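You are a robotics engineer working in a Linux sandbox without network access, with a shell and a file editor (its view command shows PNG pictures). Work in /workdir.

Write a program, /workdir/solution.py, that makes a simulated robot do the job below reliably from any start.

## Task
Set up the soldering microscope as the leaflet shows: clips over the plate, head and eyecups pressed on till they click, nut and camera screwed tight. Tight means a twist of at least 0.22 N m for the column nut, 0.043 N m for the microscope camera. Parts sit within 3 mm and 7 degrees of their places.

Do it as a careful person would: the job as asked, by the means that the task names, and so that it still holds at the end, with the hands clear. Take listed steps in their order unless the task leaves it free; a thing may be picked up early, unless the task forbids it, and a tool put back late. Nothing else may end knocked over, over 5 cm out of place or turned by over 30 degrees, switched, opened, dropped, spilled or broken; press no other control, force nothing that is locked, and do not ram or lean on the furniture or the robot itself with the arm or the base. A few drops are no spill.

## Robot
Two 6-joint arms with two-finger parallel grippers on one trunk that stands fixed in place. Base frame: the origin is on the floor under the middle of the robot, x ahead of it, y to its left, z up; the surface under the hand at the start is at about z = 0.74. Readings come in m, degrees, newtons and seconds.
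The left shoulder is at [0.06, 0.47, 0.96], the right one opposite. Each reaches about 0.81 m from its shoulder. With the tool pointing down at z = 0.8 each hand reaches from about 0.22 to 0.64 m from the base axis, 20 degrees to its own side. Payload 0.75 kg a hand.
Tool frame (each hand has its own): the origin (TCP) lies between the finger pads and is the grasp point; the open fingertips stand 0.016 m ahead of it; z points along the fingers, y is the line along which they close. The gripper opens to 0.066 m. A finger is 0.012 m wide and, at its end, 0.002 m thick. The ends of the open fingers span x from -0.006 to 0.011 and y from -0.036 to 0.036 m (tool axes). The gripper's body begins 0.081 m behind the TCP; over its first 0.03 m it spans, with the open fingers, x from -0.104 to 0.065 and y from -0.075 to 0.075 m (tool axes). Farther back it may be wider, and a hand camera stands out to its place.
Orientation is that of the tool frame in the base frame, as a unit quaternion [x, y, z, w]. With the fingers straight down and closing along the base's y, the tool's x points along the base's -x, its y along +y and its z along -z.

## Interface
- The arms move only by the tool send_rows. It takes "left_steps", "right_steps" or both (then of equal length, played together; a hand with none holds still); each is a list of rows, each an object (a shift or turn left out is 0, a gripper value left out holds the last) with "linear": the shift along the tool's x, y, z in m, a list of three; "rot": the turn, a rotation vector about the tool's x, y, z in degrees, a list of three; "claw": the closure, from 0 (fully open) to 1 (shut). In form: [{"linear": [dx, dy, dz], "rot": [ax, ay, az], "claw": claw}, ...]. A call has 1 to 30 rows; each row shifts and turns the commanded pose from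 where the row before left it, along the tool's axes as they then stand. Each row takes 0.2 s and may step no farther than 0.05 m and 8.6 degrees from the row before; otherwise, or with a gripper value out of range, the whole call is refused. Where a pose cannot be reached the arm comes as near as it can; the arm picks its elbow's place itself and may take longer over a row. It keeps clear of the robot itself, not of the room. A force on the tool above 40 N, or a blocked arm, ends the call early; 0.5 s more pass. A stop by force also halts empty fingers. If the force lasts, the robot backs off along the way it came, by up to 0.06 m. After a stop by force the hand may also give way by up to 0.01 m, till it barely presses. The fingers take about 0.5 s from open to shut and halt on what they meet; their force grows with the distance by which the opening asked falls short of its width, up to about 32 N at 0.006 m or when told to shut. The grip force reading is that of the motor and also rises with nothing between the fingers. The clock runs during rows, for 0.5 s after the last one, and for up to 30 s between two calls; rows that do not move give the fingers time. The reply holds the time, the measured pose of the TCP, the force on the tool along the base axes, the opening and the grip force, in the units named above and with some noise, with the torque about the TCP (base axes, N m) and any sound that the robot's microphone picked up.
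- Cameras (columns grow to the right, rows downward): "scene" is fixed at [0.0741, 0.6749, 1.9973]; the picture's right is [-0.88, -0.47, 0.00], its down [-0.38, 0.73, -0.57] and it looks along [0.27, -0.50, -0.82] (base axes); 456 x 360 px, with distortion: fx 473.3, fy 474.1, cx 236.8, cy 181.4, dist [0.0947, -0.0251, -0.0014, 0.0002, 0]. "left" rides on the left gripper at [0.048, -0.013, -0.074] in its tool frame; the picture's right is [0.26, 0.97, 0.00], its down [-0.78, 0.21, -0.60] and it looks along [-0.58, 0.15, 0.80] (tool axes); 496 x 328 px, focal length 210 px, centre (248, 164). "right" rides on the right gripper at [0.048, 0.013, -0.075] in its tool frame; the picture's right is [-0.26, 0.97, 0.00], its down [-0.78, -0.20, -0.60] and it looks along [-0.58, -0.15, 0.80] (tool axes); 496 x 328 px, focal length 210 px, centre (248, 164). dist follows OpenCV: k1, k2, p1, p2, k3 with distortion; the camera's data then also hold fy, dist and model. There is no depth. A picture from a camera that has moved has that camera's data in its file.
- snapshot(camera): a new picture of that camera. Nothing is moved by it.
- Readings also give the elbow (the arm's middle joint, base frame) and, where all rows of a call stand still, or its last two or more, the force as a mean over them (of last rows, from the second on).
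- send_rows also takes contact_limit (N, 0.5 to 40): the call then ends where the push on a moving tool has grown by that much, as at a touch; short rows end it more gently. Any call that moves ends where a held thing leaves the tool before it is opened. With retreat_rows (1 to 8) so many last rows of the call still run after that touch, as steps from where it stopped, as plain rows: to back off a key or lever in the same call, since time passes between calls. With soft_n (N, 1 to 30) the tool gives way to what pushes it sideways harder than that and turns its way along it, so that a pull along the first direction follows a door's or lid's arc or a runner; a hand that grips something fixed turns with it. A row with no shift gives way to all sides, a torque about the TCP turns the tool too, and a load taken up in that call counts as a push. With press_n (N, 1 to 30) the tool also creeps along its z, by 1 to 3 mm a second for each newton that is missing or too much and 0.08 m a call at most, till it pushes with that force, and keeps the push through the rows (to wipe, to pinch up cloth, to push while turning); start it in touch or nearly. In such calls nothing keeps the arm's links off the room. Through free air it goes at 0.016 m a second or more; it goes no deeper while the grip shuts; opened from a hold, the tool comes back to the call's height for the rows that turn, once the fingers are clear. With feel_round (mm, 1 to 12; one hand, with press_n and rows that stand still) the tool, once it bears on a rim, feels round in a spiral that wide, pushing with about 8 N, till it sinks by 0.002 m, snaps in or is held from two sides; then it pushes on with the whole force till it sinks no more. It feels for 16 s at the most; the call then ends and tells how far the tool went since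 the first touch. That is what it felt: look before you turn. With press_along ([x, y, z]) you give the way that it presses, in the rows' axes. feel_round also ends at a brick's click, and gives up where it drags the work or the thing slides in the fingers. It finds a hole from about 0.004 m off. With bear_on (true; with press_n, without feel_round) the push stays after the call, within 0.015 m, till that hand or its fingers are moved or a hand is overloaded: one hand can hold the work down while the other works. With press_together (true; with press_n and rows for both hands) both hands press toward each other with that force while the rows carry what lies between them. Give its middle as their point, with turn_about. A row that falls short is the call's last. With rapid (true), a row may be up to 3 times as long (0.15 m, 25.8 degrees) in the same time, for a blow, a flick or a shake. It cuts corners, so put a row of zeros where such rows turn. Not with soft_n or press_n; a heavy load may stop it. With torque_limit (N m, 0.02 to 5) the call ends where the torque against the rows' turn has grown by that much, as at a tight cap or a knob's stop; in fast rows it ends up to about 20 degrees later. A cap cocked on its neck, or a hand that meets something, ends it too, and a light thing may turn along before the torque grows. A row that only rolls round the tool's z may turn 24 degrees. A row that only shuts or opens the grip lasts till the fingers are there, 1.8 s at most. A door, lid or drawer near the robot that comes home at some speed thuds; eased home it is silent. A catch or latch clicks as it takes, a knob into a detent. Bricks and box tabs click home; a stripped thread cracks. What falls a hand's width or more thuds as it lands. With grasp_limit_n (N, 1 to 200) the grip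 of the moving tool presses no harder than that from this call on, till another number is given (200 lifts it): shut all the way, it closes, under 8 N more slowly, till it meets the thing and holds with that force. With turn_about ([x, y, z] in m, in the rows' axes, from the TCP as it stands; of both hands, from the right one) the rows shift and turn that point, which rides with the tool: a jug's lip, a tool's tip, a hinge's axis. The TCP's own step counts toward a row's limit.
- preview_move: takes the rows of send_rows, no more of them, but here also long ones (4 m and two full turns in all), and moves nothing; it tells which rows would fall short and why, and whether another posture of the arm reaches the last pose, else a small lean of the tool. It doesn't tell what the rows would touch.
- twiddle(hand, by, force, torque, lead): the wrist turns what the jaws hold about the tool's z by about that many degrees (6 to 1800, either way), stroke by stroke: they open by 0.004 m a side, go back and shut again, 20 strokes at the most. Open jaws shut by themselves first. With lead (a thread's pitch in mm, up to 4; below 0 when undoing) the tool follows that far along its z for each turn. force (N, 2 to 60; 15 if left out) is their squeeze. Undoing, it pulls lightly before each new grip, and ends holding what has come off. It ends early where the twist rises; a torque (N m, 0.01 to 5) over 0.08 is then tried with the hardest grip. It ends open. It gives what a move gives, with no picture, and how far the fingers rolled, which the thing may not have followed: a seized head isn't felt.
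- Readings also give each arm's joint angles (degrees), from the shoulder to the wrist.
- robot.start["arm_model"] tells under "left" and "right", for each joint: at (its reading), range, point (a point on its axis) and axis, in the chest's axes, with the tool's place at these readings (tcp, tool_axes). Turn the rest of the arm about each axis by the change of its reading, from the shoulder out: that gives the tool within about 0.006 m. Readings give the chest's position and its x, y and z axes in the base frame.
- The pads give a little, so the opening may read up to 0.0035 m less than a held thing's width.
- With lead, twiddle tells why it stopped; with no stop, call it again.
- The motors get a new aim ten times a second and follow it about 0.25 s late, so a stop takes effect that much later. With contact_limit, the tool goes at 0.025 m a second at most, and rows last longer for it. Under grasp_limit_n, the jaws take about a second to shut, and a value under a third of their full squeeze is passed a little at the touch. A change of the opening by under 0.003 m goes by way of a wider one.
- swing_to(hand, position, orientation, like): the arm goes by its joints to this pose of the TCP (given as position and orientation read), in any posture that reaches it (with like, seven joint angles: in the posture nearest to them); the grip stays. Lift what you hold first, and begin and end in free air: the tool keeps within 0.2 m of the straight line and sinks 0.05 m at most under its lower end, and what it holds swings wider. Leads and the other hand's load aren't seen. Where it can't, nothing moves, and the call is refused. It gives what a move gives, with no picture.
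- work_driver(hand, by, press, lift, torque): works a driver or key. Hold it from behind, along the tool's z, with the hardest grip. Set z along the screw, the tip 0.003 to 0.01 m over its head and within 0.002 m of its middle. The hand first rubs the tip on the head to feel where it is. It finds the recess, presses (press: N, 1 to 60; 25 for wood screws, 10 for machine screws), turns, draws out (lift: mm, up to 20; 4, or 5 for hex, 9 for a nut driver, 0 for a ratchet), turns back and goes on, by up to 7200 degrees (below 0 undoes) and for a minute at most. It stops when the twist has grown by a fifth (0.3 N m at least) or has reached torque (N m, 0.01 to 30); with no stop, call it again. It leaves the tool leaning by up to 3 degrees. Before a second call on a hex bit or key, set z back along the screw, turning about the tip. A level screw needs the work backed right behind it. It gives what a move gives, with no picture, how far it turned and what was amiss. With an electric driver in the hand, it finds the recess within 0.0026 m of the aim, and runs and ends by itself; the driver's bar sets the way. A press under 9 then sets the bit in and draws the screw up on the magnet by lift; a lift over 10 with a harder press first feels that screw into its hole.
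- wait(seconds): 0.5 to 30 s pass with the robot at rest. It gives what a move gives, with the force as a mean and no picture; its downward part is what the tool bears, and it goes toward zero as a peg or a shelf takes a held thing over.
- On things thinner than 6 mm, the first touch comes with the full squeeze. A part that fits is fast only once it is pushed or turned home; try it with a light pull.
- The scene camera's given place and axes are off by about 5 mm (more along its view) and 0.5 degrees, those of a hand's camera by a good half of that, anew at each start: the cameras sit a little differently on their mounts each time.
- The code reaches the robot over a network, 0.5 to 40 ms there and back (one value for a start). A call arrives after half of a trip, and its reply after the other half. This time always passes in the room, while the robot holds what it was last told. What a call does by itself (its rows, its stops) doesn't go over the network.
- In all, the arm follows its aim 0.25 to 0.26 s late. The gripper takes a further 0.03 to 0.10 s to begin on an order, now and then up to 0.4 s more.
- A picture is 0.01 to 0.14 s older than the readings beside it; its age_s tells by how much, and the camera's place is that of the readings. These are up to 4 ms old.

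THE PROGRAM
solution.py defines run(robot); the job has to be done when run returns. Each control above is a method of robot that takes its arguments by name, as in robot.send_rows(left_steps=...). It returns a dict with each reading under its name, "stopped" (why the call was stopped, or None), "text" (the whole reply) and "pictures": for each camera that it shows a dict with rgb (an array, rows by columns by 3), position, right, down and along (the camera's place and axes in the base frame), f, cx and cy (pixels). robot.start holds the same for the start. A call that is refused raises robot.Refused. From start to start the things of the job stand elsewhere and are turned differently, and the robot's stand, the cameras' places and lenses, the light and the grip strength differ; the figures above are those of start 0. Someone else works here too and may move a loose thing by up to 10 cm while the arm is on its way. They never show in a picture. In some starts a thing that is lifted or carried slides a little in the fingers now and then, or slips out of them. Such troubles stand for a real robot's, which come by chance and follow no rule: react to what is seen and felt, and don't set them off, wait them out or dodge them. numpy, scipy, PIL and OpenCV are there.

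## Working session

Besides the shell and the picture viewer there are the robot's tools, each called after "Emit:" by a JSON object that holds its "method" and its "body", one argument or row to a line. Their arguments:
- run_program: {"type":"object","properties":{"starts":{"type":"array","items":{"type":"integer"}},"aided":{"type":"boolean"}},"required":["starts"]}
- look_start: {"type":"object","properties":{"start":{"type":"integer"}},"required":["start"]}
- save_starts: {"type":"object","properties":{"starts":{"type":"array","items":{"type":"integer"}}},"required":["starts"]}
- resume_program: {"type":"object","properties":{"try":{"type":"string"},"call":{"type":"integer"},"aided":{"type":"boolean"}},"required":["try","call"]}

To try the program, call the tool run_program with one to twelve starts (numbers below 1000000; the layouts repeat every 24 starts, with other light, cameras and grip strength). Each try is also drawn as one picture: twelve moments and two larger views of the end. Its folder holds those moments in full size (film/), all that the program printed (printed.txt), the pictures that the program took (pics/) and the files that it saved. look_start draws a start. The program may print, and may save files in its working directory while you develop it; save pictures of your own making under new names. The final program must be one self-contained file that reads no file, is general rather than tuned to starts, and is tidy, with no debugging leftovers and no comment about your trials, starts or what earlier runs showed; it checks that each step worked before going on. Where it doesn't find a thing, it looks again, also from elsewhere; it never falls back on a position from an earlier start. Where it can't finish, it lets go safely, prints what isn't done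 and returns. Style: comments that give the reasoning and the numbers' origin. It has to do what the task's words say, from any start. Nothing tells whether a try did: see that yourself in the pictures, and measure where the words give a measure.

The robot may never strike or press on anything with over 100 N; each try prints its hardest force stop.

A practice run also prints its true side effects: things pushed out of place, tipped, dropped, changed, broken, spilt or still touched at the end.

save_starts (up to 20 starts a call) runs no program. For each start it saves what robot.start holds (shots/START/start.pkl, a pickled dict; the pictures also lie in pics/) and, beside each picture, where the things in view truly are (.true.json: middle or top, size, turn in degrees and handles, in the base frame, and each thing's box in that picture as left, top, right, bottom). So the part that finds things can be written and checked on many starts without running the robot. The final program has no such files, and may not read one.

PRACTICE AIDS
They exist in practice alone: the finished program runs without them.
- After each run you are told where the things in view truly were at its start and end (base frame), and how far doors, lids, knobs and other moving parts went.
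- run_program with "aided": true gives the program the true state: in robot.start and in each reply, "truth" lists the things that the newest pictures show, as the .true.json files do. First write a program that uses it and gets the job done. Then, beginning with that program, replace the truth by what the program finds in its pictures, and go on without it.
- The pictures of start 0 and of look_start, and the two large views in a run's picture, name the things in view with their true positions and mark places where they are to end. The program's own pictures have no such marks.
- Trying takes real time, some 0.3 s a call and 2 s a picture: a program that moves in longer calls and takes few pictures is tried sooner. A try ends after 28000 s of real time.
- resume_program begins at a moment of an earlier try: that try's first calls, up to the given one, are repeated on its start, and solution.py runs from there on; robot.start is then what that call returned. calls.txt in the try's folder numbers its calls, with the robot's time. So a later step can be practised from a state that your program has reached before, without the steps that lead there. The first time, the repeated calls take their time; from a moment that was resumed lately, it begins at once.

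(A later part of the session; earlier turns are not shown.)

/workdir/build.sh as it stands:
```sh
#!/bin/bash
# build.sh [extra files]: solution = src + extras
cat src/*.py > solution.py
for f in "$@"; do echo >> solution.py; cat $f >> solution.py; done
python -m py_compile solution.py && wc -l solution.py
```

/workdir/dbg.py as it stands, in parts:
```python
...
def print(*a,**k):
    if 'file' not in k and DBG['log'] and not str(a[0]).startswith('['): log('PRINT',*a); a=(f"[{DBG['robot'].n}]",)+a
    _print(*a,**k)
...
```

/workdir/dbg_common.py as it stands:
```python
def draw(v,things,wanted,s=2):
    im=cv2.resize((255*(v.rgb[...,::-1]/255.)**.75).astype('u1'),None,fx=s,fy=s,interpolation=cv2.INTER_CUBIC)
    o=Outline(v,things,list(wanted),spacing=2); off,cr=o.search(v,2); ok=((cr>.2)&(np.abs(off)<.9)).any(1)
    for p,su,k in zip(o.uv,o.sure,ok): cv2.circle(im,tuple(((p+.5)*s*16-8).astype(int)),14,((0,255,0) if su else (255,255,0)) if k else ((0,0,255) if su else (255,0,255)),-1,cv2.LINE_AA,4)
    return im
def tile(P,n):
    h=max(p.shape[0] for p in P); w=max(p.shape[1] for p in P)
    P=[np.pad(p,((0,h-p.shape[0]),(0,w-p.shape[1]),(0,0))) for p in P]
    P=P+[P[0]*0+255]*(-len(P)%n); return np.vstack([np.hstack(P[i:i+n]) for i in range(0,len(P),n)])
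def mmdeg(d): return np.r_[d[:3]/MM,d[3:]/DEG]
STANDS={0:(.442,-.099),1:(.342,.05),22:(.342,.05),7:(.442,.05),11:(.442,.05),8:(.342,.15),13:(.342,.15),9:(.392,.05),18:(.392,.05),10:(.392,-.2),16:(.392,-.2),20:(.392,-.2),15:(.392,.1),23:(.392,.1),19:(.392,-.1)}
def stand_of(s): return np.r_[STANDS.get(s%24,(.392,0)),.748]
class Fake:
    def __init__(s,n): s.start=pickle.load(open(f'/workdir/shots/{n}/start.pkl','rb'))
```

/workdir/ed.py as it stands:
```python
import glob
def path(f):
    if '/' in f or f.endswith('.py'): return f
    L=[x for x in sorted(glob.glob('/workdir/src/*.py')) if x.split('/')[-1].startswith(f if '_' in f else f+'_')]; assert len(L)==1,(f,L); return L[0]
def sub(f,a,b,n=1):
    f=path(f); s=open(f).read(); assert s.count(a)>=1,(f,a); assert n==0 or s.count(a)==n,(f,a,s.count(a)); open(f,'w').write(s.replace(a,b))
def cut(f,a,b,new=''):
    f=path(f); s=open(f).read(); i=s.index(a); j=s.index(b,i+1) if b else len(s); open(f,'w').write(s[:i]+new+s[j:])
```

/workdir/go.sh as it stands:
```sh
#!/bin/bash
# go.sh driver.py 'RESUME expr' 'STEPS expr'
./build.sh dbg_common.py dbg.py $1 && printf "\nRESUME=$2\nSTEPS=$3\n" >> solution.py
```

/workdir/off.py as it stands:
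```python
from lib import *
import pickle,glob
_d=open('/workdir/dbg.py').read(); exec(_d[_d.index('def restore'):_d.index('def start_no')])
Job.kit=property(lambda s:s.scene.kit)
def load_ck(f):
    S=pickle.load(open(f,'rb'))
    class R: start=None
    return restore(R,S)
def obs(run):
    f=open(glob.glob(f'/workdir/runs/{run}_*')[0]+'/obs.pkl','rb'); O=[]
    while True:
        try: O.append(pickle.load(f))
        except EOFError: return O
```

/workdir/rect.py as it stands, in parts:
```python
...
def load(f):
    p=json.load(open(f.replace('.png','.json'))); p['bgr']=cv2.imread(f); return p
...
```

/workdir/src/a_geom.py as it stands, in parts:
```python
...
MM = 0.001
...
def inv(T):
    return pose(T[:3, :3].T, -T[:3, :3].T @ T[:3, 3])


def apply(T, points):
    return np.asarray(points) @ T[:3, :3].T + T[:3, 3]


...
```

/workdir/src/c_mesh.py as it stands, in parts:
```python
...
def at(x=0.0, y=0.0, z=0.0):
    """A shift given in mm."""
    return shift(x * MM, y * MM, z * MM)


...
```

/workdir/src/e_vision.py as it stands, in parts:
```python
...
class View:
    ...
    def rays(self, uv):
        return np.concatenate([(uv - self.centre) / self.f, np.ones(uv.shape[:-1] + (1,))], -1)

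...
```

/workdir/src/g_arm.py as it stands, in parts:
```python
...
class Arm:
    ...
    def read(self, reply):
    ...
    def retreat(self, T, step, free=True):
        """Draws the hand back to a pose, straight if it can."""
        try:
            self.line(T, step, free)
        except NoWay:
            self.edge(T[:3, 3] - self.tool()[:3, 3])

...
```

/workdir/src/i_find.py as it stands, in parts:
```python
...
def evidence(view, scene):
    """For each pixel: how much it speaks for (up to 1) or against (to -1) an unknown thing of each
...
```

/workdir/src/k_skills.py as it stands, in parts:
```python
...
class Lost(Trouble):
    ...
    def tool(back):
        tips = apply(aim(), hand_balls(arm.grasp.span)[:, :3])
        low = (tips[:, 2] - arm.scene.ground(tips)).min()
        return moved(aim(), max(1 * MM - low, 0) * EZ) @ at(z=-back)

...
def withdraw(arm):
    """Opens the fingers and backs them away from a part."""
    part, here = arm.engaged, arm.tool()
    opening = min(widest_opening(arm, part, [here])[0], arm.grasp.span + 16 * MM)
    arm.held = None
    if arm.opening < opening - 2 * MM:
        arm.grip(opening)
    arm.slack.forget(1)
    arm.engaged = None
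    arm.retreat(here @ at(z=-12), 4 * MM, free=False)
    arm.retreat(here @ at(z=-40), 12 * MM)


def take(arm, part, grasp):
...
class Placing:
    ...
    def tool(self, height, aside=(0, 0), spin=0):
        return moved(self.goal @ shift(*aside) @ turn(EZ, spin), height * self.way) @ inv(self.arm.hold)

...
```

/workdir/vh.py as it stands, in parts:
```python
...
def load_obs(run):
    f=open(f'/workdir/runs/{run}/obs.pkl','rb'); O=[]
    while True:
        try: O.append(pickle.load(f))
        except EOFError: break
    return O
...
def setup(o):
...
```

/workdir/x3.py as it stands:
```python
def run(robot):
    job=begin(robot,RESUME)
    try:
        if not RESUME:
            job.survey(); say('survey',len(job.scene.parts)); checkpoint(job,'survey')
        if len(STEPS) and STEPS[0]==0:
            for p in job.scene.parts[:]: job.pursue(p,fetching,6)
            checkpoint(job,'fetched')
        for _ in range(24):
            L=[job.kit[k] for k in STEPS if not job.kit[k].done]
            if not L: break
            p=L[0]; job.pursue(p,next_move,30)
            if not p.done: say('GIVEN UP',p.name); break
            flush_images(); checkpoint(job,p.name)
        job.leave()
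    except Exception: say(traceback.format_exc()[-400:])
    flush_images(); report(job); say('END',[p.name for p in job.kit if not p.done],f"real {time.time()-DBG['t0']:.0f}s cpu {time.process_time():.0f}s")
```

View /workdir/v/a.jpg

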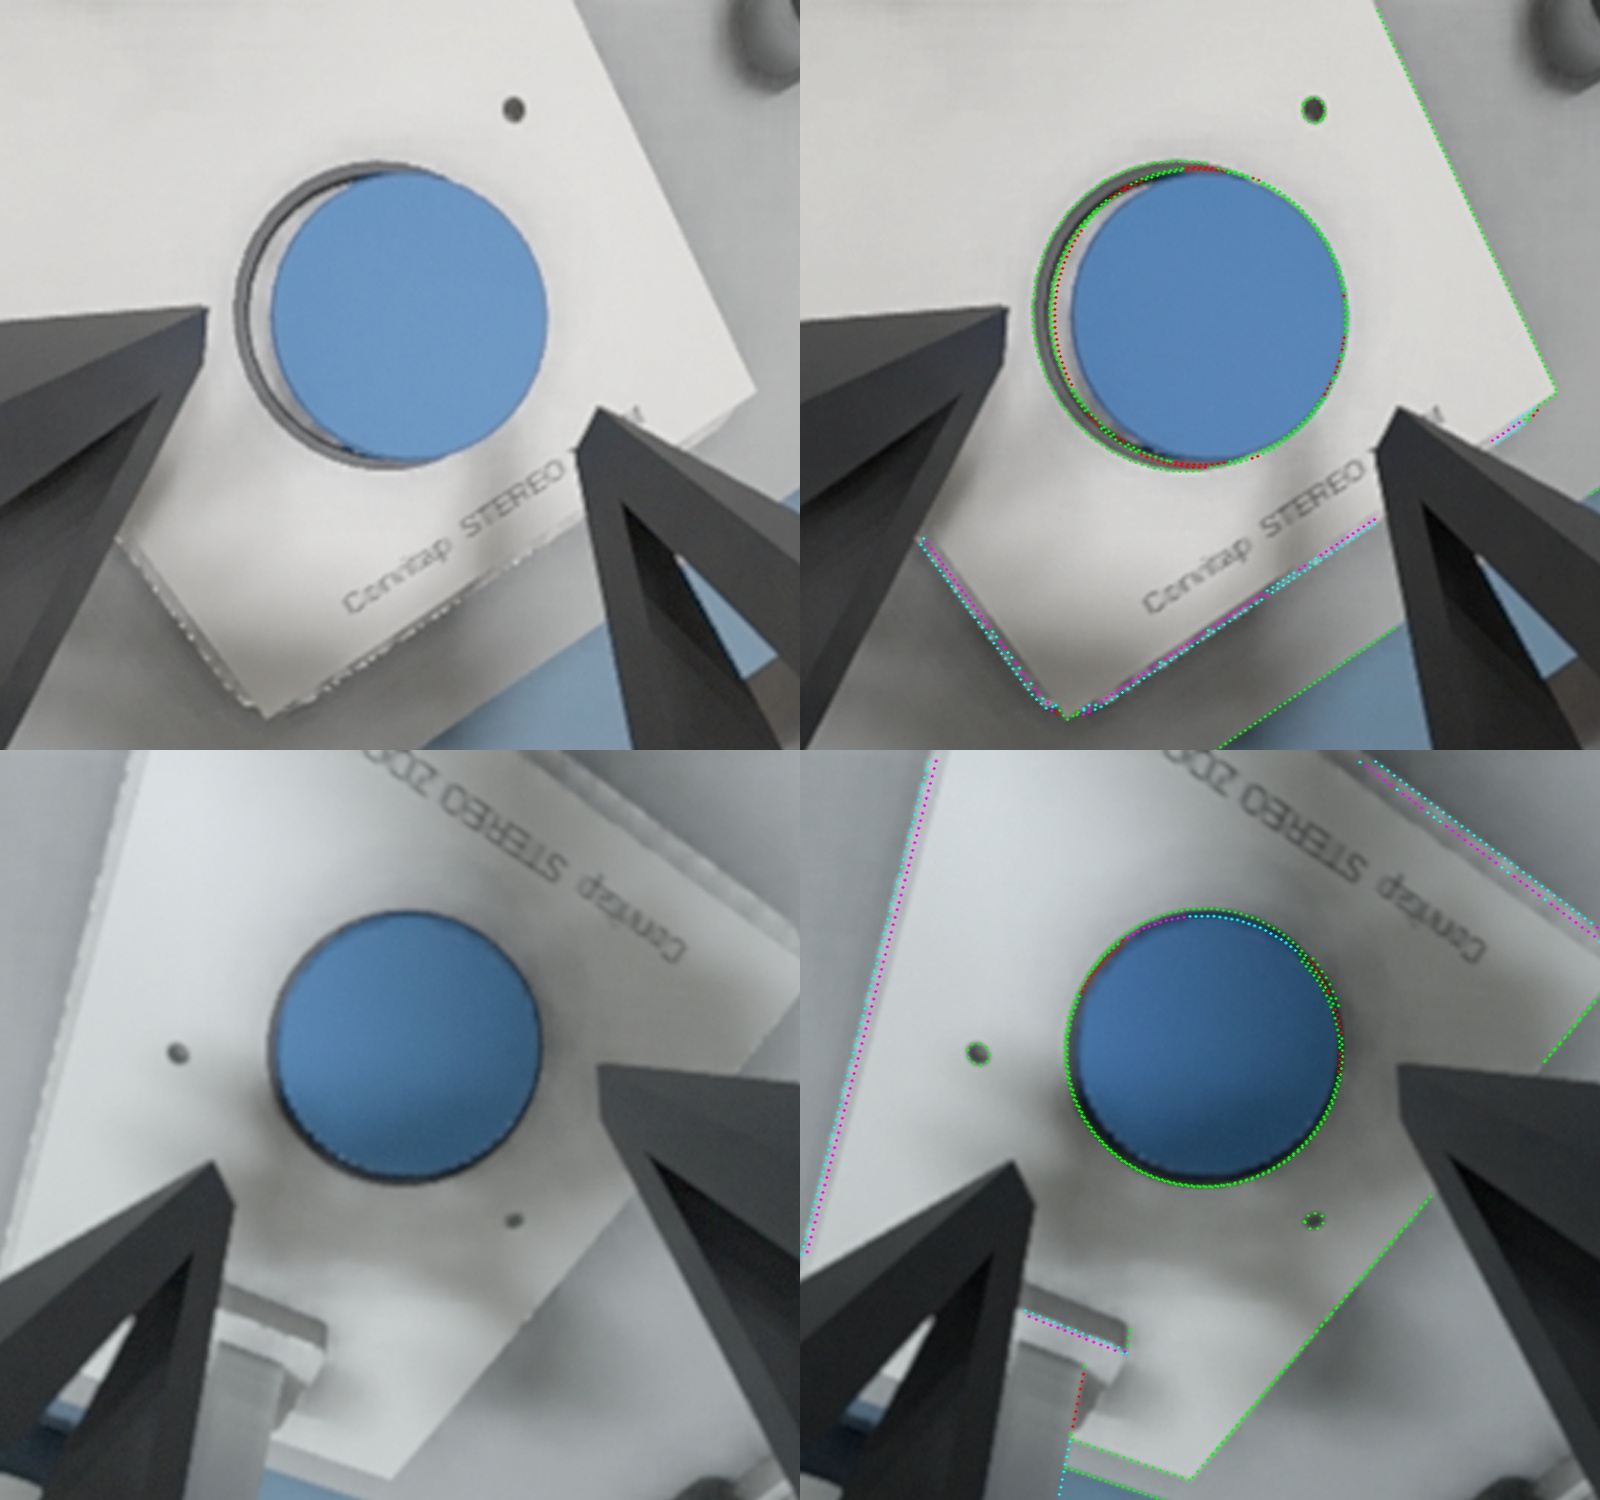

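```bash
cd /workdir; cat > t63.py <<'EOF'
import sys
A=sys.argv[1:]; sys.argv=sys.argv[:1]
src=open('vh.py').read(); __name__='x'; exec(src)
P=[]
for a in A:
    run,n=a.split(':'); 
    lf=pickle.load(open(sorted(glob.glob(f'runs/{run}/ck_*.pkl'))[0],'rb')); sc.leaflet.T=lf['leaflet']; sc.trunk.T=lf['trunk']
    o=[o for o in load_obs(run) if o['n']==int(n)][0]; v,h=setup(o); tgt=K[o['loose'][0]] if o['loose'] and not h else h
    if h: sc.parts.remove(h)
    votes,depth=evidence(v,sc)
    uv=np.stack(np.meshgrid(np.arange(v.size[0]),np.arange(v.size[1])),-1); pts=apply(v.T,v.rays(uv)*depth[...,None])
    close=(np.linalg.norm((pts-tgt.middle)[...,:2],axis=-1)<.11)&(depth>0); im=v.rgb[...,::-1].copy(); R=[]
    for k in range(7):
        m=cv2.morphologyEx(((votes[...,k]>.5)&(depth>0)).astype('u1'),cv2.MORPH_OPEN,np.ones((9,9)))*close; R.append(((depth/v.f/MM)**2*m).sum())
        cv2.drawContours(im,cv2.findContours(m.astype('u1'),0,1)[0],-1,(0,0,255) if k else (0,255,255),1)
    print(a,np.round(R)); P.append(im)
cv2.imwrite('v/a.jpg',tile(P,2))
EOF
python t63.py 058_start54:202 058_start57:194
```

```text
058_start54:202 [3924.    0.    0.    0.    0.    0.    0.]
058_start57:194 [4645.    0.    0.    0.    0.    0.    0.]
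```

View /workdir/v/a.jpg

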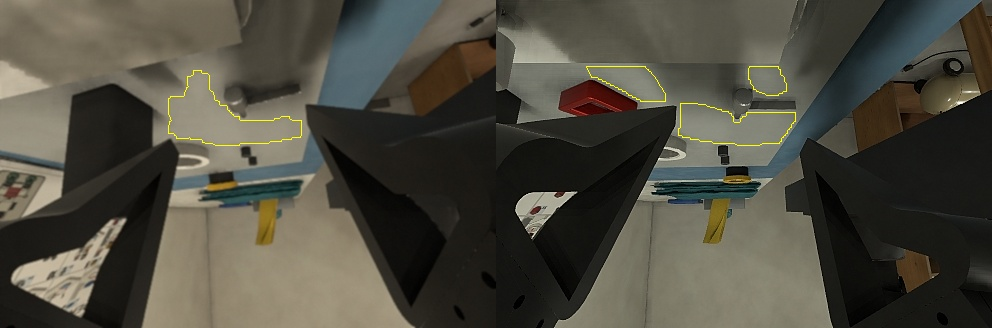

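```bash
cd /workdir; cat > e.py <<'EOF'
from ed import *
sub('k_sk','''    arm.engaged = None
    arm.retreat(here @ at(z=-12), 4 * MM, free=False)
''','''    arm.engaged = None
    if abs((inv(here) @ arm.tool())[1, 3]) > (opening - arm.grasp.span) / 2 - 1.5 * MM:
        arm.retreat(here @ at(z=-1), 2 * MM, free=False)    # the freed hand has sprung aside, and a finger would drag the part
    arm.retreat(here @ at(z=-12), 4 * MM, free=False)
''')
EOF
python e.py; ./go.sh x3.py None 'range(16)'
```

```text
2975 solution.py
```

Emit:
{"method": "run_program", "body": {
  "starts": [50,52,55,56,58,59,60,61,62,63,64,65],
  "aided": true
}}

```text
start 50: the program ran to its end; ended at 1433 s after 979 calls; force stops 0; side effects: none; picture: runs/059_start50/film.png
truly, at the start (base frame, m): stage plate middle [0.272, 0.191, 0.753], turned -163.0 degrees; stage clip middle [0.479, 0.425, 0.745], turned 23.0 degrees; stage clip middle [0.379, 0.424, 0.745], turned 15.0 degrees; long spacer middle [0.475, 0.167, 0.785], turned 89.0 degrees; focus arm middle [0.444, 0.236, 0.773], turned -90.0 degrees; red collar middle [0.349, 0.156, 0.754], turned 117.0 degrees; ring light middle [0.278, 0.38, 0.762], turned 48.0 degrees; zoom body middle [0.572, -0.162, 0.785], turned 101.0 degrees; eyepiece middle [0.313, -0.155, 0.773], turned -11.0 degrees; eyepiece middle [0.582, -0.043, 0.765], turned -94.0 degrees; camera adapter middle [0.324, -0.314, 0.776], turned 87.0 degrees; column nut middle [0.586, 0.072, 0.748], turned -174.0 degrees; microscope head middle [0.56, -0.278, 0.781], turned -5.0 degrees; eyecup middle [0.439, -0.199, 0.756], turned 82.0 degrees; eyecup middle [0.391, -0.292, 0.756], turned -162.0 degrees; microscope camera middle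 [0.451, -0.376, 0.769], turned -10.0 degrees
truly, at the end (base frame, m): stage plate middle [0.354, 0.002, 0.773], turned -79.0 degrees; stage clip middle [0.37, -0.032, 0.776], turned -153.0 degrees; stage clip middle [0.371, 0.036, 0.776], turned -27.0 degrees; long spacer middle [0.459, 0.002, 0.819], turned -1.0 degrees; focus arm middle [0.401, 0.003, 0.882], turned -92.0 degrees; red collar middle [0.459, 0.002, 0.913], turned 178.0 degrees; ring light middle [0.354, 0.006, 0.865], turned 85.0 degrees; zoom body middle [0.36, 0.005, 0.891], turned -94.0 degrees; eyepiece middle [0.321, 0.039, 0.996], turned 83.0 degrees; eyepiece middle [0.318, -0.023, 0.996], turned 14.0 degrees; camera adapter middle [0.365, 0.005, 0.994], turned -103.0 degrees; column nut middle [0.459, 0.002, 0.927], turned 92.0 degrees; microscope head middle [0.345, 0.006, 0.964], turned -93.0 degrees; eyecup middle [0.305, -0.023, 1.019], turned 98.0 degrees; eyecup middle [0.308, 0.039, 1.019], turned -32.0 degrees; microscope camera middle [0.365, 0.005, 1.038], turned 168.0 degrees
[86] survey 16
[308] Trying again: the fingers do not get round the column nut.
[569] Trying again: the fingers do not get round the zoom body.
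[637] Trying again: the right arm fell short.
[979] END [] real 1335s cpu 113s

start 52: the program ran to its end; ended at 1623 s after 1116 calls; force stops 0; side effects: none; picture: runs/059_start52/film.png
truly, at the start (base frame, m): stage plate middle [0.279, 0.387, 0.752], turned 43.0 degrees; stage clip middle [0.268, 0.168, 0.753], turned -15.0 degrees; stage clip middle [0.381, 0.129, 0.753], turned 30.0 degrees; long spacer middle [0.58, 0.046, 0.777], turned -122.0 degrees; focus arm middle [0.444, 0.236, 0.773], turned -90.0 degrees; red collar middle [0.25, -0.08, 0.754], turned -7.0 degrees; ring light middle [0.388, 0.318, 0.762], turned 5.0 degrees; zoom body middle [0.47, -0.225, 0.793], turned -49.0 degrees; eyepiece middle [0.387, -0.125, 0.773], turned -165.0 degrees; eyepiece middle [0.508, -0.368, 0.773], turned 32.0 degrees; camera adapter middle [0.65, -0.042, 0.768], turned 120.0 degrees; microscope head middle [0.275, -0.363, 0.784], turned 178.0 degrees; eyecup middle [0.553, -0.028, 0.752], turned 170.0 degrees; eyecup middle [0.37, -0.24, 0.756], turned -93.0 degrees; microscope camera middle [0.396, -0.427, 0.76], turned 84.0 degrees; microscope stand middle [0.392, 0.001, 0.84], turned -90.0 degrees
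truly, at the end (base frame, m): stage plate middle [0.354, 0.0, 0.773], turned -89.0 degrees; stage clip middle [0.37, -0.034, 0.776], turned -153.0 degrees; long spacer middle [0.458, 0.0, 0.819], turned -89.0 degrees; focus arm middle [0.401, 0.0, 0.882], turned -90.0 degrees; red collar middle [0.459, -0.001, 0.913], turned 180.0 degrees; ring light middle [0.354, 0.0, 0.865], turned -18.0 degrees; zoom body middle [0.36, 0.0, 0.891], turned -91.0 degrees; eyepiece middle [0.32, -0.031, 0.996], turned -76.0 degrees; eyepiece middle [0.32, 0.031, 0.996], turned 98.0 degrees; camera adapter middle [0.364, 0.0, 0.994], turned -166.0 degrees; column nut middle [0.458, 0.0, 0.927], turned -136.0 degrees; microscope head middle [0.345, 0.0, 0.964], turned -90.0 degrees; eyecup middle [0.307, 0.031, 1.019], turned -100.0 degrees; eyecup middle [0.307, -0.031, 1.019], turned -72.0 degrees; microscope camera middle [0.508, 0.187, 0.769], turned -19.0 degrees; folded teal t-shirt middle [0.422, 0.781, 0.769], turned -89.0 degrees
[86] survey 16
[810] Trying again: the microscope camera is not in its place.
[901] Trying again: the microscope camera does not show where it should.
[906] Trying again: the microscope camera does not show where it should.
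[923] Trying again: the microscope camera does not show where it should.
[926] Trying again: the microscope camera does not show where it should.
[929] Trying again: the microscope camera does not show where it should.
[946] Trying again: the microscope camera does not show where it should.
[949] Trying again: the microscope camera does not show where it should.
[952] Trying again: the microscope camera does not show where it should.
[969] Trying again: the microscope camera does not show where it should.
[972] Trying again: the microscope camera does not show where it should.
[975] Trying again: the microscope camera does not show where it should.
[992] Trying again: the microscope camera does not show where it should.
[995] Trying again: the microscope camera does not show where it should.
[998] Trying again: the microscope camera does not show where it should.
[1015] Trying again: the microscope camera does not show where it should.
[1018] Trying again: the microscope camera does not show where it should.
[1021] Trying again: the microscope camera does not show where it should.
[1038] Trying again: the microscope camera does not show where it should.
[1041] Trying again: the microscope camera does not show where it should.
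[1044] Trying again: the microscope camera does not show where it should.
[1062] Trying again: the microscope camera does not show where it should.
[1065] Trying again: the microscope camera does not show where it should.
[1071] Trying again: the microscope camera does not show where it should.
[1086] Trying again: the microscope camera does not show where it should.
[1089] Trying again: the microscope camera does not show where it should.
[1092] Trying again: the microscope camera does not show where it should.
[1109] Trying again: the microscope camera does not show where it should.
[1114] Trying again: the microscope camera does not show where it should.
[1114] GIVEN UP microscope camera
[1116] END ['microscope camera'] real 1350s cpu 147s

start 55: the program ran to its end; ended at 1272 s after 904 calls; force stops 0; side effects: none; picture: runs/059_start55/film.png
truly, at the start (base frame, m): stage plate middle [0.352, 0.211, 0.753], turned -90.0 degrees; stage clip middle [0.493, 0.195, 0.753], turned -65.0 degrees; stage clip middle [0.497, 0.434, 0.747], turned -132.0 degrees; long spacer middle [0.555, 0.163, 0.785], turned -171.0 degrees; focus arm middle [0.494, 0.286, 0.773], turned -90.0 degrees; red collar middle [0.417, 0.204, 0.754], turned -71.0 degrees; ring light middle [0.371, 0.413, 0.762], turned -83.0 degrees; zoom body middle [0.475, -0.113, 0.793], turned -58.0 degrees; eyepiece middle [0.306, -0.09, 0.773], turned 86.0 degrees; eyepiece middle [0.363, -0.17, 0.773], turned 54.0 degrees; camera adapter middle [0.301, -0.245, 0.776], turned -157.0 degrees; column nut middle [0.483, 0.384, 0.756], turned -90.0 degrees; microscope head middle [0.604, -0.249, 0.78], turned 67.0 degrees; eyecup middle [0.634, -0.122, 0.748], turned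 150.0 degrees; eyecup middle [0.442, -0.219, 0.756], turned -36.0 degrees; microscope camera middle [0.449, -0.299, 0.769], turned -1.0 degrees
truly, at the end (base frame, m): stage plate middle [0.402, 0.051, 0.773], turned -90.0 degrees; stage clip middle [0.419, 0.085, 0.776], turned -26.0 degrees; long spacer middle [0.507, 0.051, 0.819], turned 179.0 degrees; focus arm middle [0.449, 0.052, 0.882], turned -91.0 degrees; red collar middle [0.507, 0.051, 0.913], turned 89.0 degrees; zoom body middle [0.407, 0.053, 0.891], turned -93.0 degrees; eyepiece middle [0.366, 0.023, 0.996], turned 86.0 degrees; eyepiece middle [0.368, 0.085, 0.996], turned 159.0 degrees; camera adapter middle [0.412, 0.052, 0.994], turned 149.0 degrees; column nut middle [0.507, 0.051, 0.927], turned 141.0 degrees; microscope head middle [0.392, 0.053, 0.964], turned -92.0 degrees; eyecup middle [0.353, 0.024, 1.019], turned -92.0 degrees; eyecup middle [0.355, 0.086, 1.019], turned 80.0 degrees; microscope camera middle [0.412, 0.052, 1.038], turned 4.0 degrees
[86] survey 16
[904] END [] real 1197s cpu 104s

start 56: the program ran to its end; ended at 1489 s after 1008 calls; force stops 0; side effects: none; picture: runs/059_start56/film.png
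truly, at the start (base frame, m): stage plate middle [0.236, 0.276, 0.753], turned 178.0 degrees; stage clip middle [0.446, 0.538, 0.75], turned -89.0 degrees; stage clip middle [0.371, 0.58, 0.745], turned 115.0 degrees; long spacer middle [0.51, 0.125, 0.777], turned -152.0 degrees; focus arm middle [0.394, 0.386, 0.773], turned -90.0 degrees; red collar middle [0.525, 0.006, 0.746], turned -173.0 degrees; ring light middle [0.239, 0.416, 0.762], turned -130.0 degrees; zoom body middle [0.324, -0.171, 0.793], turned 91.0 degrees; eyepiece middle [0.214, -0.018, 0.773], turned 132.0 degrees; eyepiece middle [0.249, -0.25, 0.765], turned -177.0 degrees; camera adapter middle [0.263, -0.098, 0.776], turned 118.0 degrees; column nut middle [0.259, 0.518, 0.756], turned 24.0 degrees; microscope head middle [0.372, -0.086, 0.784], turned 172.0 degrees; eyecup middle [0.357, 0.269, 0.756], turned 141.0 degrees; eyecup middle [0.234, -0.18, 0.756], turned 157.0 degrees; microscope camera middle [0.459, -0.225, 0.769], turned 49.0 degrees
truly, at the end (base frame, m): stage plate middle [0.304, 0.15, 0.773], turned -78.0 degrees; stage clip middle [0.321, 0.116, 0.776], turned -153.0 degrees; stage clip middle [0.321, 0.184, 0.776], turned -27.0 degrees; long spacer middle [0.409, 0.149, 0.819], turned 179.0 degrees; focus arm middle [0.351, 0.15, 0.882], turned -91.0 degrees; red collar middle [0.409, 0.149, 0.913], turned -91.0 degrees; ring light middle [0.304, 0.152, 0.865], turned -154.0 degrees; zoom body middle [0.311, 0.152, 0.891], turned -94.0 degrees; eyepiece middle [0.271, 0.184, 0.996], turned 110.0 degrees; eyepiece middle [0.27, 0.122, 0.996], turned 68.0 degrees; camera adapter middle [0.315, 0.153, 0.994], turned -149.0 degrees; column nut middle [0.409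, 0.15, 0.927], turned -100.0 degrees; microscope head middle [0.296, 0.153, 0.964], turned -90.0 degrees; eyecup middle [0.257, 0.184, 1.019], turned 28.0 degrees; eyecup middle [0.257, 0.122, 1.019], turned 36.0 degrees; microscope camera middle [0.315, 0.153, 1.038], turned -162.0 degrees
[85] survey 16
[397] Trying again: the column nut slipped out of the fingers.
[1008] END [] real 1369s cpu 128s

start 58: the program ran to its end; ended at 1508 s after 1058 calls; force stops 0; side effects: none; picture: runs/059_start58/film.png
truly, at the start (base frame, m): stage plate middle [0.265, -0.037, 0.753], turned -173.0 degrees; stage clip middle [0.29, 0.065, 0.753], turned -2.0 degrees; stage clip middle [0.485, -0.072, 0.753], turned 154.0 degrees; long spacer middle [0.378, 0.258, 0.777], turned 98.0 degrees; focus arm middle [0.444, 0.036, 0.773], turned -90.0 degrees; red collar middle [0.275, 0.221, 0.746], turned 173.0 degrees; ring light middle [0.387, -0.057, 0.762], turned 144.0 degrees; zoom body middle [0.326, -0.428, 0.793], turned -63.0 degrees; eyepiece middle [0.274, -0.546, 0.773], turned 25.0 degrees; eyepiece middle [0.55, -0.197, 0.765], turned 157.0 degrees; camera adapter middle [0.561, -0.495, 0.768], turned -162.0 degrees; column nut middle [0.488, 0.149, 0.756], turned -176.0 degrees; microscope head middle [0.381, -0.591, 0.782], turned 94.0 degrees; eyecup middle [0.604, -0.353, 0.748], turned -12.0 degrees; eyecup middle [0.487, -0.572, 0.756], turned 151.0 degrees; microscope camera middle [0.484, -0.473, 0.769], turned 153.0 degrees
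truly, at the end (base frame, m): stage plate middle [0.351, -0.198, 0.773], turned 166.0 degrees; stage clip middle [0.368, -0.164, 0.776], turned -29.0 degrees; stage clip middle [0.368, -0.232, 0.776], turned -154.0 degrees; long spacer middle [0.457, -0.199, 0.819], turned 0.0 degrees; focus arm middle [0.399, -0.199, 0.882], turned -91.0 degrees; red collar middle [0.457, -0.199, 0.913], turned 89.0 degrees; ring light middle [0.351, -0.198, 0.865], turned 133.0 degrees; zoom body middle [0.357, -0.198, 0.891], turned -92.0 degrees; eyepiece middle [0.318, -0.165, 0.996], turned 110.0 degrees; eyepiece middle [0.316, -0.227, 0.996], turned -123.0 degrees; camera adapter middle [0.361, -0.198, 0.994], turned -43.0 degrees; column nut middle [0.457, -0.199, 0.927], turned 60.0 degrees; microscope head middle [0.342, -0.197, 0.964], turned -93.0 degrees; eyecup middle [0.302, -0.226, 1.019], turned 89.0 degrees; eyecup middle [0.305, -0.164, 1.019], turned -136.0 degrees; microscope camera middle [0.361, -0.198, 1.038], turned -63.0 degrees
[86] survey 16
[180] Trying again: the right arm was stopped: stopped in row 9 (right hand): the held thing left the tool; the commanded pose is now the measured one.
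[1058] END [] real 1371s cpu 136s

start 59: the program ran to its end; ended at 1482 s after 1049 calls; force stops 0; side effects: none; picture: runs/059_start59/film.png
truly, at the start (base frame, m): stage plate middle [0.547, 0.198, 0.753], turned 116.0 degrees; stage clip middle [0.293, 0.035, 0.747], turned -47.0 degrees; stage clip middle [0.361, 0.211, 0.753], turned -13.0 degrees; long spacer middle [0.537, 0.417, 0.785], turned 59.0 degrees; focus arm middle [0.494, 0.286, 0.773], turned -90.0 degrees; red collar middle [0.31, 0.282, 0.754], turned 119.0 degrees; ring light middle [0.452, 0.376, 0.762], turned -90.0 degrees; zoom body middle [0.667, -0.051, 0.785], turned 15.0 degrees; eyepiece middle [0.401, -0.221, 0.773], turned -100.0 degrees; eyepiece middle [0.58, -0.319, 0.773], turned -79.0 degrees; camera adapter middle [0.424, -0.085, 0.776], turned -116.0 degrees; column nut middle [0.389, 0.478, 0.748], turned 165.0 degrees; microscope head middle [0.616, -0.172, 0.776], turned -141.0 degrees; eyecup middle [0.476, -0.087, 0.756], turned 5.0 degrees; eyecup middle [0.62, 0.066, 0.748], turned 162.0 degrees; microscope camera middle [0.348, -0.328, 0.769], turned 34.0 degrees
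truly, at the end (base frame, m): stage plate middle [0.402, 0.052, 0.773], turned 125.0 degrees; stage clip middle [0.418, 0.086, 0.776], turned -28.0 degrees; long spacer middle [0.507, 0.052, 0.819], turned 0.0 degrees; focus arm middle [0.449, 0.053, 0.882], turned -90.0 degrees; red collar middle [0.507, 0.052, 0.913], turned -91.0 degrees; ring light middle [0.401, 0.053, 0.865], turned -114.0 degrees; zoom body middle [0.407, 0.053, 0.891], turned -92.0 degrees; eyepiece middle [0.368, 0.086, 0.996], turned -84.0 degrees; eyepiece middle [0.365, 0.024, 0.996], turned 15.0 degrees; camera adapter middle [0.411, 0.053, 0.994], turned 129.0 degrees; column nut middle [0.507, 0.052, 0.927], turned 115.0 degrees; microscope head middle [0.392, 0.054, 0.964], turned -93.0 degrees; eyecup middle [0.355, 0.086, 1.019], turned 86.0 degrees; eyecup middle [0.352, 0.025, 1.019], turned -132.0 degrees; microscope camera middle [0.411, 0.053, 1.038], turned 85.0 degrees
[86] survey 16
[225] Trying again: as it is held, the stage clip cannot be put there.
[227] Trying again: as it is held, the stage clip cannot be put there.
[713] Trying again: the fingers do not get round the microscope head.
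[788] Trying again: the eyepiece slipped out of the fingers.
[1049] END [] real 1307s cpu 124s

start 60: the program ran to its end; ended at 1940 s after 1297 calls; force stops 0; side effects: none; picture: runs/059_start60/film.png
truly, at the start (base frame, m): stage plate middle [0.27, 0.193, 0.753], turned -42.0 degrees; stage clip middle [0.348, 0.326, 0.753], turned 89.0 degrees; stage clip middle [0.267, 0.351, 0.753], turned 164.0 degrees; long spacer middle [0.602, -0.092, 0.757], turned 178.0 degrees; focus arm middle [0.444, 0.236, 0.773], turned -90.0 degrees; red collar middle [0.28, 0.442, 0.746], turned -108.0 degrees; ring light middle [0.382, 0.437, 0.754], turned -159.0 degrees; zoom body middle [0.426, -0.16, 0.793], turned 16.0 degrees; eyepiece middle [0.323, -0.164, 0.773], turned -16.0 degrees; eyepiece middle [0.577, -0.25, 0.765], turned -47.0 degrees; camera adapter middle [0.386, -0.443, 0.768], turned 85.0 degrees; column nut middle [0.499, 0.366, 0.756], turned 166.0 degrees; microscope head middle [0.445, -0.287, 0.784], turned 100.0 degrees; eyecup middle [0.251, -0.134, 0.756], turned -2.0 degrees; eyecup middle [0.546, -0.003, 0.753], turned -162.0 degrees; microscope camera middle [0.284, -0.332, 0.769], turned 80.0 degrees
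truly, at the end (base frame, m): stage plate middle [0.354, 0.002, 0.773], turned 39.0 degrees; long spacer middle [0.459, 0.002, 0.819], turned 179.0 degrees; focus arm middle [0.401, 0.003, 0.882], turned -91.0 degrees; red collar middle [0.459, 0.001, 0.913], turned -1.0 degrees; ring light middle [0.354, 0.005, 0.865], turned -123.0 degrees; zoom body middle [0.36, 0.005, 0.891], turned -94.0 degrees; eyepiece middle [0.321, 0.038, 0.996], turned 30.0 degrees; eyepiece middle [0.318, -0.023, 0.996], turned 59.0 degrees; camera adapter middle [0.364, 0.005, 0.994], turned -74.0 degrees; column nut middle [0.459, 0.001, 0.927], turned 70.0 degrees; microscope head middle [0.345, 0.006, 0.964], turned -93.0 degrees; eyecup middle [0.308, 0.039, 1.019], turned 1.0 degrees; eyecup middle [0.305, -0.023, 1.019], turned -84.0 degrees; microscope camera middle [0.364, 0.005, 1.038], turned 179.0 degrees; folded teal t-shirt middle [0.422, 0.781, 0.769], turned -89.0 degrees; folded teal t-shirt middle [0.418, 0.771, 0.749], turned -91.0 degrees
[95] survey 16
[125] Trying again: there is no room for the fingers beside the stage clip.
[163] Trying again: the left arm fell short.
[166] Trying again: as it is held, the stage clip cannot be put there.
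[219] Trying again: the stage clip slipped out of the fingers.
[249] Trying again: the stage clip is not where it was.
[315] Trying again: the fingers do not get round the stage clip.
[431] Trying again: as it is held, the stage clip cannot be put there.
[649] Trying again: something bars the way to the column nut.
[660] Trying again: something bars the way to the column nut.
[956] Trying again: the key of the zoom body does not find its slot.
[1297] END [] real 1687s cpu 188s

start 61: the program ran to its end; ended at 1834 s after 1239 calls; force stops 0; side effects: none; picture: runs/059_start61/film.png
truly, at the start (base frame, m): stage plate middle [0.25, 0.339, 0.753], turned -118.0 degrees; stage clip middle [0.432, 0.319, 0.753], turned 126.0 degrees; long spacer middle [0.523, 0.205, 0.777], turned 147.0 degrees; focus arm middle [0.394, 0.386, 0.773], turned -90.0 degrees; red collar middle [0.433, 0.606, 0.746], turned 34.0 degrees; ring light middle [0.458, 0.466, 0.762], turned -91.0 degrees; zoom body middle [0.558, 0.017, 0.785], turned 50.0 degrees; eyepiece middle [0.308, -0.076, 0.773], turned 77.0 degrees; eyepiece middle [0.221, 0.027, 0.773], turned -105.0 degrees; camera adapter middle [0.29, 0.012, 0.776], turned -144.0 degrees; column nut middle [0.358, 0.588, 0.748], turned -3.0 degrees; microscope head middle [0.409, -0.131, 0.784], turned -86.0 degrees; eyecup middle [0.37, -0.214, 0.756], turned 168.0 degrees; eyecup middle [0.289, -0.199, 0.756], turned 165.0 degrees; microscope camera middle [0.568, -0.082, 0.761], turned -59.0 degrees; microscope stand middle [0.342, 0.151, 0.84], turned -90.0 degrees
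truly, at the end (base frame, m): stage plate middle [0.313, 0.159, 0.773], turned -157.0 degrees; stage clip middle [0.333, 0.191, 0.776], turned -32.0 degrees; stage clip middle [0.327, 0.124, 0.776], turned -159.0 degrees; long spacer middle [0.418, 0.149, 0.819], turned 174.0 degrees; focus arm middle [0.36, 0.155, 0.882], turned -96.0 degrees; red collar middle [0.418, 0.149, 0.913], turned -6.0 degrees; ring light middle [0.313, 0.16, 0.865], turned -140.0 degrees; zoom body middle [0.319, 0.16, 0.891], turned -98.0 degrees; eyepiece middle [0.282, 0.195, 0.996], turned -16.0 degrees; eyepiece middle [0.276, 0.134, 0.996], turned 157.0 degrees; camera adapter middle [0.323, 0.16, 0.994], turned -19.0 degrees; column nut middle [0.418, 0.149, 0.927], turned -117.0 degrees; microscope head middle [0.304, 0.162, 0.964], turned -96.0 degrees; eyecup middle [0.269, 0.197, 1.019], turned -68.0 degrees; eyecup middle [0.263, 0.135, 1.019], turned 122.0 degrees; microscope camera middle [0.323, 0.16, 1.038], turned -74.0 degrees
[29] Looking again: the right arm fell short.
[114] survey 16
[194] Trying again: the stage clip lies otherwise than it seemed to.
[228] Trying again: the stage clip sticks.
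[253] Trying again: the left arm was stopped: stopped in row 7 (left hand): the arm was blocked (hand on something outside); the commanded pose is now the measured one.
[327] Trying again: the stage clip sticks.
[416] Trying again: the stage clip sticks.
[1239] END [] real 1614s cpu 176s

start 62: the program ran to its end; ended at 1514 s after 1084 calls; force stops 0; side effects: none; picture: runs/059_start62/film.png
truly, at the start (base frame, m): stage plate middle [0.266, 0.379, 0.753], turned -33.0 degrees; stage clip middle [0.254, 0.204, 0.757], turned 6.0 degrees; stage clip middle [0.293, 0.311, 0.753], turned -107.0 degrees; long spacer middle [0.376, 0.145, 0.785], turned -61.0 degrees; focus arm middle [0.444, 0.236, 0.773], turned -90.0 degrees; red collar middle [0.577, 0.031, 0.746], turned -112.0 degrees; ring light middle [0.388, 0.379, 0.762], turned 11.0 degrees; zoom body middle [0.599, -0.137, 0.785], turned 163.0 degrees; eyepiece middle [0.453, -0.14, 0.773], turned -145.0 degrees; eyepiece middle [0.474, -0.26, 0.773], turned -89.0 degrees; camera adapter middle [0.331, -0.211, 0.776], turned 167.0 degrees; column nut middle [0.513, 0.138, 0.756], turned 154.0 degrees; microscope head middle [0.455, -0.368, 0.784], turned -58.0 degrees; eyecup middle [0.383, -0.202, 0.756], turned 72.0 degrees; eyecup middle [0.67, -0.224, 0.748], turned 129.0 degrees; microscope camera middle [0.343, -0.378, 0.769], turned 80.0 degrees
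truly, at the end (base frame, m): focus arm middle [0.399, 0.002, 0.882], turned -90.0 degrees; red collar middle [0.457, 0.002, 0.913], turned -1.0 degrees; eyepiece middle [0.317, 0.035, 0.996], turned -125.0 degrees; eyepiece middle [0.318, -0.027, 0.996], turned -44.0 degrees; camera adapter middle [0.362, 0.004, 0.994], turned -12.0 degrees; column nut middle [0.457, 0.002, 0.927], turned -81.0 degrees; microscope head middle [0.343, 0.004, 0.964], turned -90.0 degrees; eyecup middle [0.304, 0.035, 1.019], turned 149.0 degrees; eyecup middle [0.305, -0.028, 1.019], turned -92.0 degrees; microscope camera middle [0.362, 0.004, 1.038], turned -92.0 degrees; folded teal t-shirt middle [0.422, 0.781, 0.769], turned -89.0 degrees; folded teal t-shirt middle [0.418, 0.771, 0.749], turned -91.0 degrees
[110] survey 16
[135] Trying again: the red collar is not where it was.
[478] Trying again: the fingers do not get round the column nut.
[584] Trying again: the fingers lost the column nut.
[979] Trying again: the fingers do not get round the microscope camera.
[1084] END [] real 1433s cpu 161s

start 63: the program ran to its end; ended at 1625 s after 1095 calls; force stops 0; side effects: none; picture: runs/059_start63/film.png
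truly, at the start (base frame, m): stage plate middle [0.321, 0.501, 0.75], turned -20.0 degrees; stage clip middle [0.488, 0.255, 0.753], turned 125.0 degrees; stage clip middle [0.231, 0.424, 0.745], turned 94.0 degrees; long spacer middle [0.325, 0.29, 0.785], turned -123.0 degrees; focus arm middle [0.444, 0.336, 0.773], turned -90.0 degrees; red collar middle [0.429, 0.254, 0.754], turned -42.0 degrees; ring light middle [0.402, 0.426, 0.762], turned -90.0 degrees; zoom body middle [0.615, -0.059, 0.766], turned -71.0 degrees; eyepiece middle [0.314, -0.065, 0.773], turned 12.0 degrees; eyepiece middle [0.318, -0.39, 0.755], turned 155.0 degrees; camera adapter middle [0.486, -0.183, 0.776], turned 146.0 degrees; column nut middle [0.492, 0.436, 0.756], turned -90.0 degrees; microscope head middle [0.607, -0.126, 0.776], turned -154.0 degrees; eyecup middle [0.243, 0.067, 0.755], turned 97.0 degrees; eyecup middle [0.566, 0.137, 0.748], turned -55.0 degrees; microscope camera middle [0.473, -0.275, 0.769], turned -139.0 degrees
truly, at the end (base frame, m): stage plate middle [0.352, 0.1, 0.773], turned -112.0 degrees; stage clip middle [0.369, 0.134, 0.776], turned -27.0 degrees; stage clip middle [0.369, 0.066, 0.776], turned -151.0 degrees; long spacer middle [0.457, 0.1, 0.819], turned -90.0 degrees; focus arm middle [0.399, 0.1, 0.882], turned -90.0 degrees; red collar middle [0.458, 0.1, 0.913], turned 0.0 degrees; ring light middle [0.353, 0.101, 0.865], turned -122.0 degrees; zoom body middle [0.359, 0.101, 0.891], turned -93.0 degrees; eyepiece middle [0.319, 0.133, 0.996], turned -70.0 degrees; eyepiece middle [0.318, 0.071, 0.996], turned -98.0 degrees; camera adapter middle [0.364, 0.102, 0.994], turned -65.0 degrees; column nut middle [0.458, 0.1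, 0.927], turned -101.0 degrees; microscope head middle [0.344, 0.102, 0.964], turned -91.0 degrees; eyecup middle [0.306, 0.133, 1.019], turned 102.0 degrees; eyecup middle [0.305, 0.071, 1.019], turned -153.0 degrees; microscope camera middle [0.364, 0.102, 1.038], turned -73.0 degrees
[89] survey 16
[627] Trying again: the zoom body lies otherwise than it seemed to.
[722] Trying again: the right arm does not reach that far.
[1095] END [] real 1479s cpu 145s

start 64: the program ran to its end; ended at 1733 s after 1096 calls; force stops 0; side effects: none; picture: runs/059_start64/film.png
truly, at the start (base frame, m): stage plate middle [0.265, 0.019, 0.753], turned 118.0 degrees; stage clip middle [0.512, 0.238, 0.745], turned -104.0 degrees; stage clip middle [0.278, 0.118, 0.753], turned 126.0 degrees; long spacer middle [0.599, -0.175, 0.757], turned 81.0 degrees; focus arm middle [0.444, 0.036, 0.773], turned -90.0 degrees; red collar middle [0.543, -0.232, 0.752], turned 175.0 degrees; ring light middle [0.44, 0.243, 0.754], turned 179.0 degrees; zoom body middle [0.449, -0.056, 0.793], turned 44.0 degrees; eyepiece middle [0.41, -0.321, 0.773], turned -73.0 degrees; eyepiece middle [0.354, -0.463, 0.773], turned 74.0 degrees; camera adapter middle [0.267, -0.554, 0.776], turned 48.0 degrees; column nut middle [0.438, 0.111, 0.756], turned -150.0 degrees; microscope head middle [0.422, -0.573, 0.784], turned 4.0 degrees; eyecup middle [0.596, -0.401, 0.748], turned 137.0 degrees; eyecup middle [0.409, -0.45, 0.756], turned -2.0 degrees; microscope camera middle [0.577, -0.56, 0.761], turned 22.0 degrees
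truly, at the end (base frame, m): stage plate middle [0.354, -0.196, 0.773], turned 88.0 degrees; stage clip middle [0.37, -0.23, 0.776], turned -154.0 degrees; stage clip middle [0.37, -0.162, 0.776], turned -30.0 degrees; long spacer middle [0.458, -0.197, 0.819], turned -1.0 degrees; focus arm middle [0.401, -0.196, 0.882], turned -91.0 degrees; red collar middle [0.459, -0.197, 0.913], turned 178.0 degrees; ring light middle [0.353, -0.194, 0.865], turned 56.0 degrees; zoom body middle [0.359, -0.194, 0.891], turned -93.0 degrees; eyepiece middle [0.319, -0.162, 0.996], turned 33.0 degrees; eyepiece middle [0.317, -0.224, 0.996], turned 141.0 degrees; camera adapter middle [0.363, -0.194, 0.994], turned -178.0 degrees; column nut middle [0.459, -0.197, 0.927], turned 153.0 degrees; microscope head middle [0.344, -0.194, 0.964], turned -92.0 degrees; microscope camera middle [0.363, -0.194, 1.038], turned 120.0 degrees; folded teal t-shirt middle [0.422, 0.581, 0.769], turned -89.0 degrees; folded teal t-shirt middle [0.418, 0.571, 0.749], turned -91.0 degrees
[86] survey 16
[116] Trying again: the stage clip is not where it was.
[653] Trying again: the key of the zoom body does not find its slot.
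[710] Trying again: the key of the zoom body does not find its slot.
[1096] END [] real 1639s cpu 141s

start 65: the program ran to its end; ended at 1559 s after 1063 calls; force stops 0; side effects: none; picture: runs/059_start65/film.png
truly, at the start (base frame, m): stage plate middle [0.267, 0.151, 0.753], turned -168.0 degrees; stage clip middle [0.351, 0.302, 0.753], turned -89.0 degrees; stage clip middle [0.363, 0.116, 0.753], turned -32.0 degrees; long spacer middle [0.303, 0.445, 0.757], turned 38.0 degrees; focus arm middle [0.444, 0.236, 0.773], turned -90.0 degrees; red collar middle [0.427, -0.133, 0.754], turned 39.0 degrees; ring light middle [0.472, 0.348, 0.762], turned 160.0 degrees; zoom body middle [0.628, -0.149, 0.764], turned -90.0 degrees; eyepiece middle [0.311, -0.293, 0.773], turned -51.0 degrees; eyepiece middle [0.458, -0.195, 0.773], turned -132.0 degrees; camera adapter middle [0.262, -0.198, 0.776], turned -7.0 degrees; column nut middle [0.381, 0.459, 0.748], turned -31.0 degrees; microscope head middle [0.493, -0.341, 0.784], turned 149.0 degrees; eyecup middle [0.546, 0.023, 0.753], turned -147.0 degrees; eyecup middle [0.364, -0.354, 0.756], turned 73.0 degrees; microscope camera middle [0.358, -0.162, 0.769], turned -17.0 degrees
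truly, at the end (base frame, m): focus arm middle [0.399, 0.002, 0.882], turned -91.0 degrees; red collar middle [0.458, 0.001, 0.913], turned -1.0 degrees; zoom body middle [0.358, 0.003, 0.891], turned -92.0 degrees; eyepiece middle [0.318, 0.035, 0.996], turned -11.0 degrees; eyepiece middle [0.316, -0.027, 0.996], turned -92.0 degrees; camera adapter middle [0.362, 0.003, 0.994], turned 158.0 degrees; column nut middle [0.457, 0.001, 0.927], turned -13.0 degrees; microscope head middle [0.343, 0.004, 0.964], turned -92.0 degrees; eyecup middle [0.305, 0.036, 1.019], turned 113.0 degrees; eyecup middle [0.303, -0.027, 1.019], turned 109.0 degrees; microscope camera middle [0.362, 0.003, 1.038], turned -92.0 degrees; folded teal t-shirt middle [0.422, 0.781, 0.769], turned -89.0 degrees; folded teal t-shirt middle [0.418, 0.771, 0.749], turned -91.0 degrees
[86] survey 16
[96] Trying again: the fingers missed the stage plate.
[103] Trying again: the stage plate is not where it was.
[1063] END [] real 1397s cpu 132s
```

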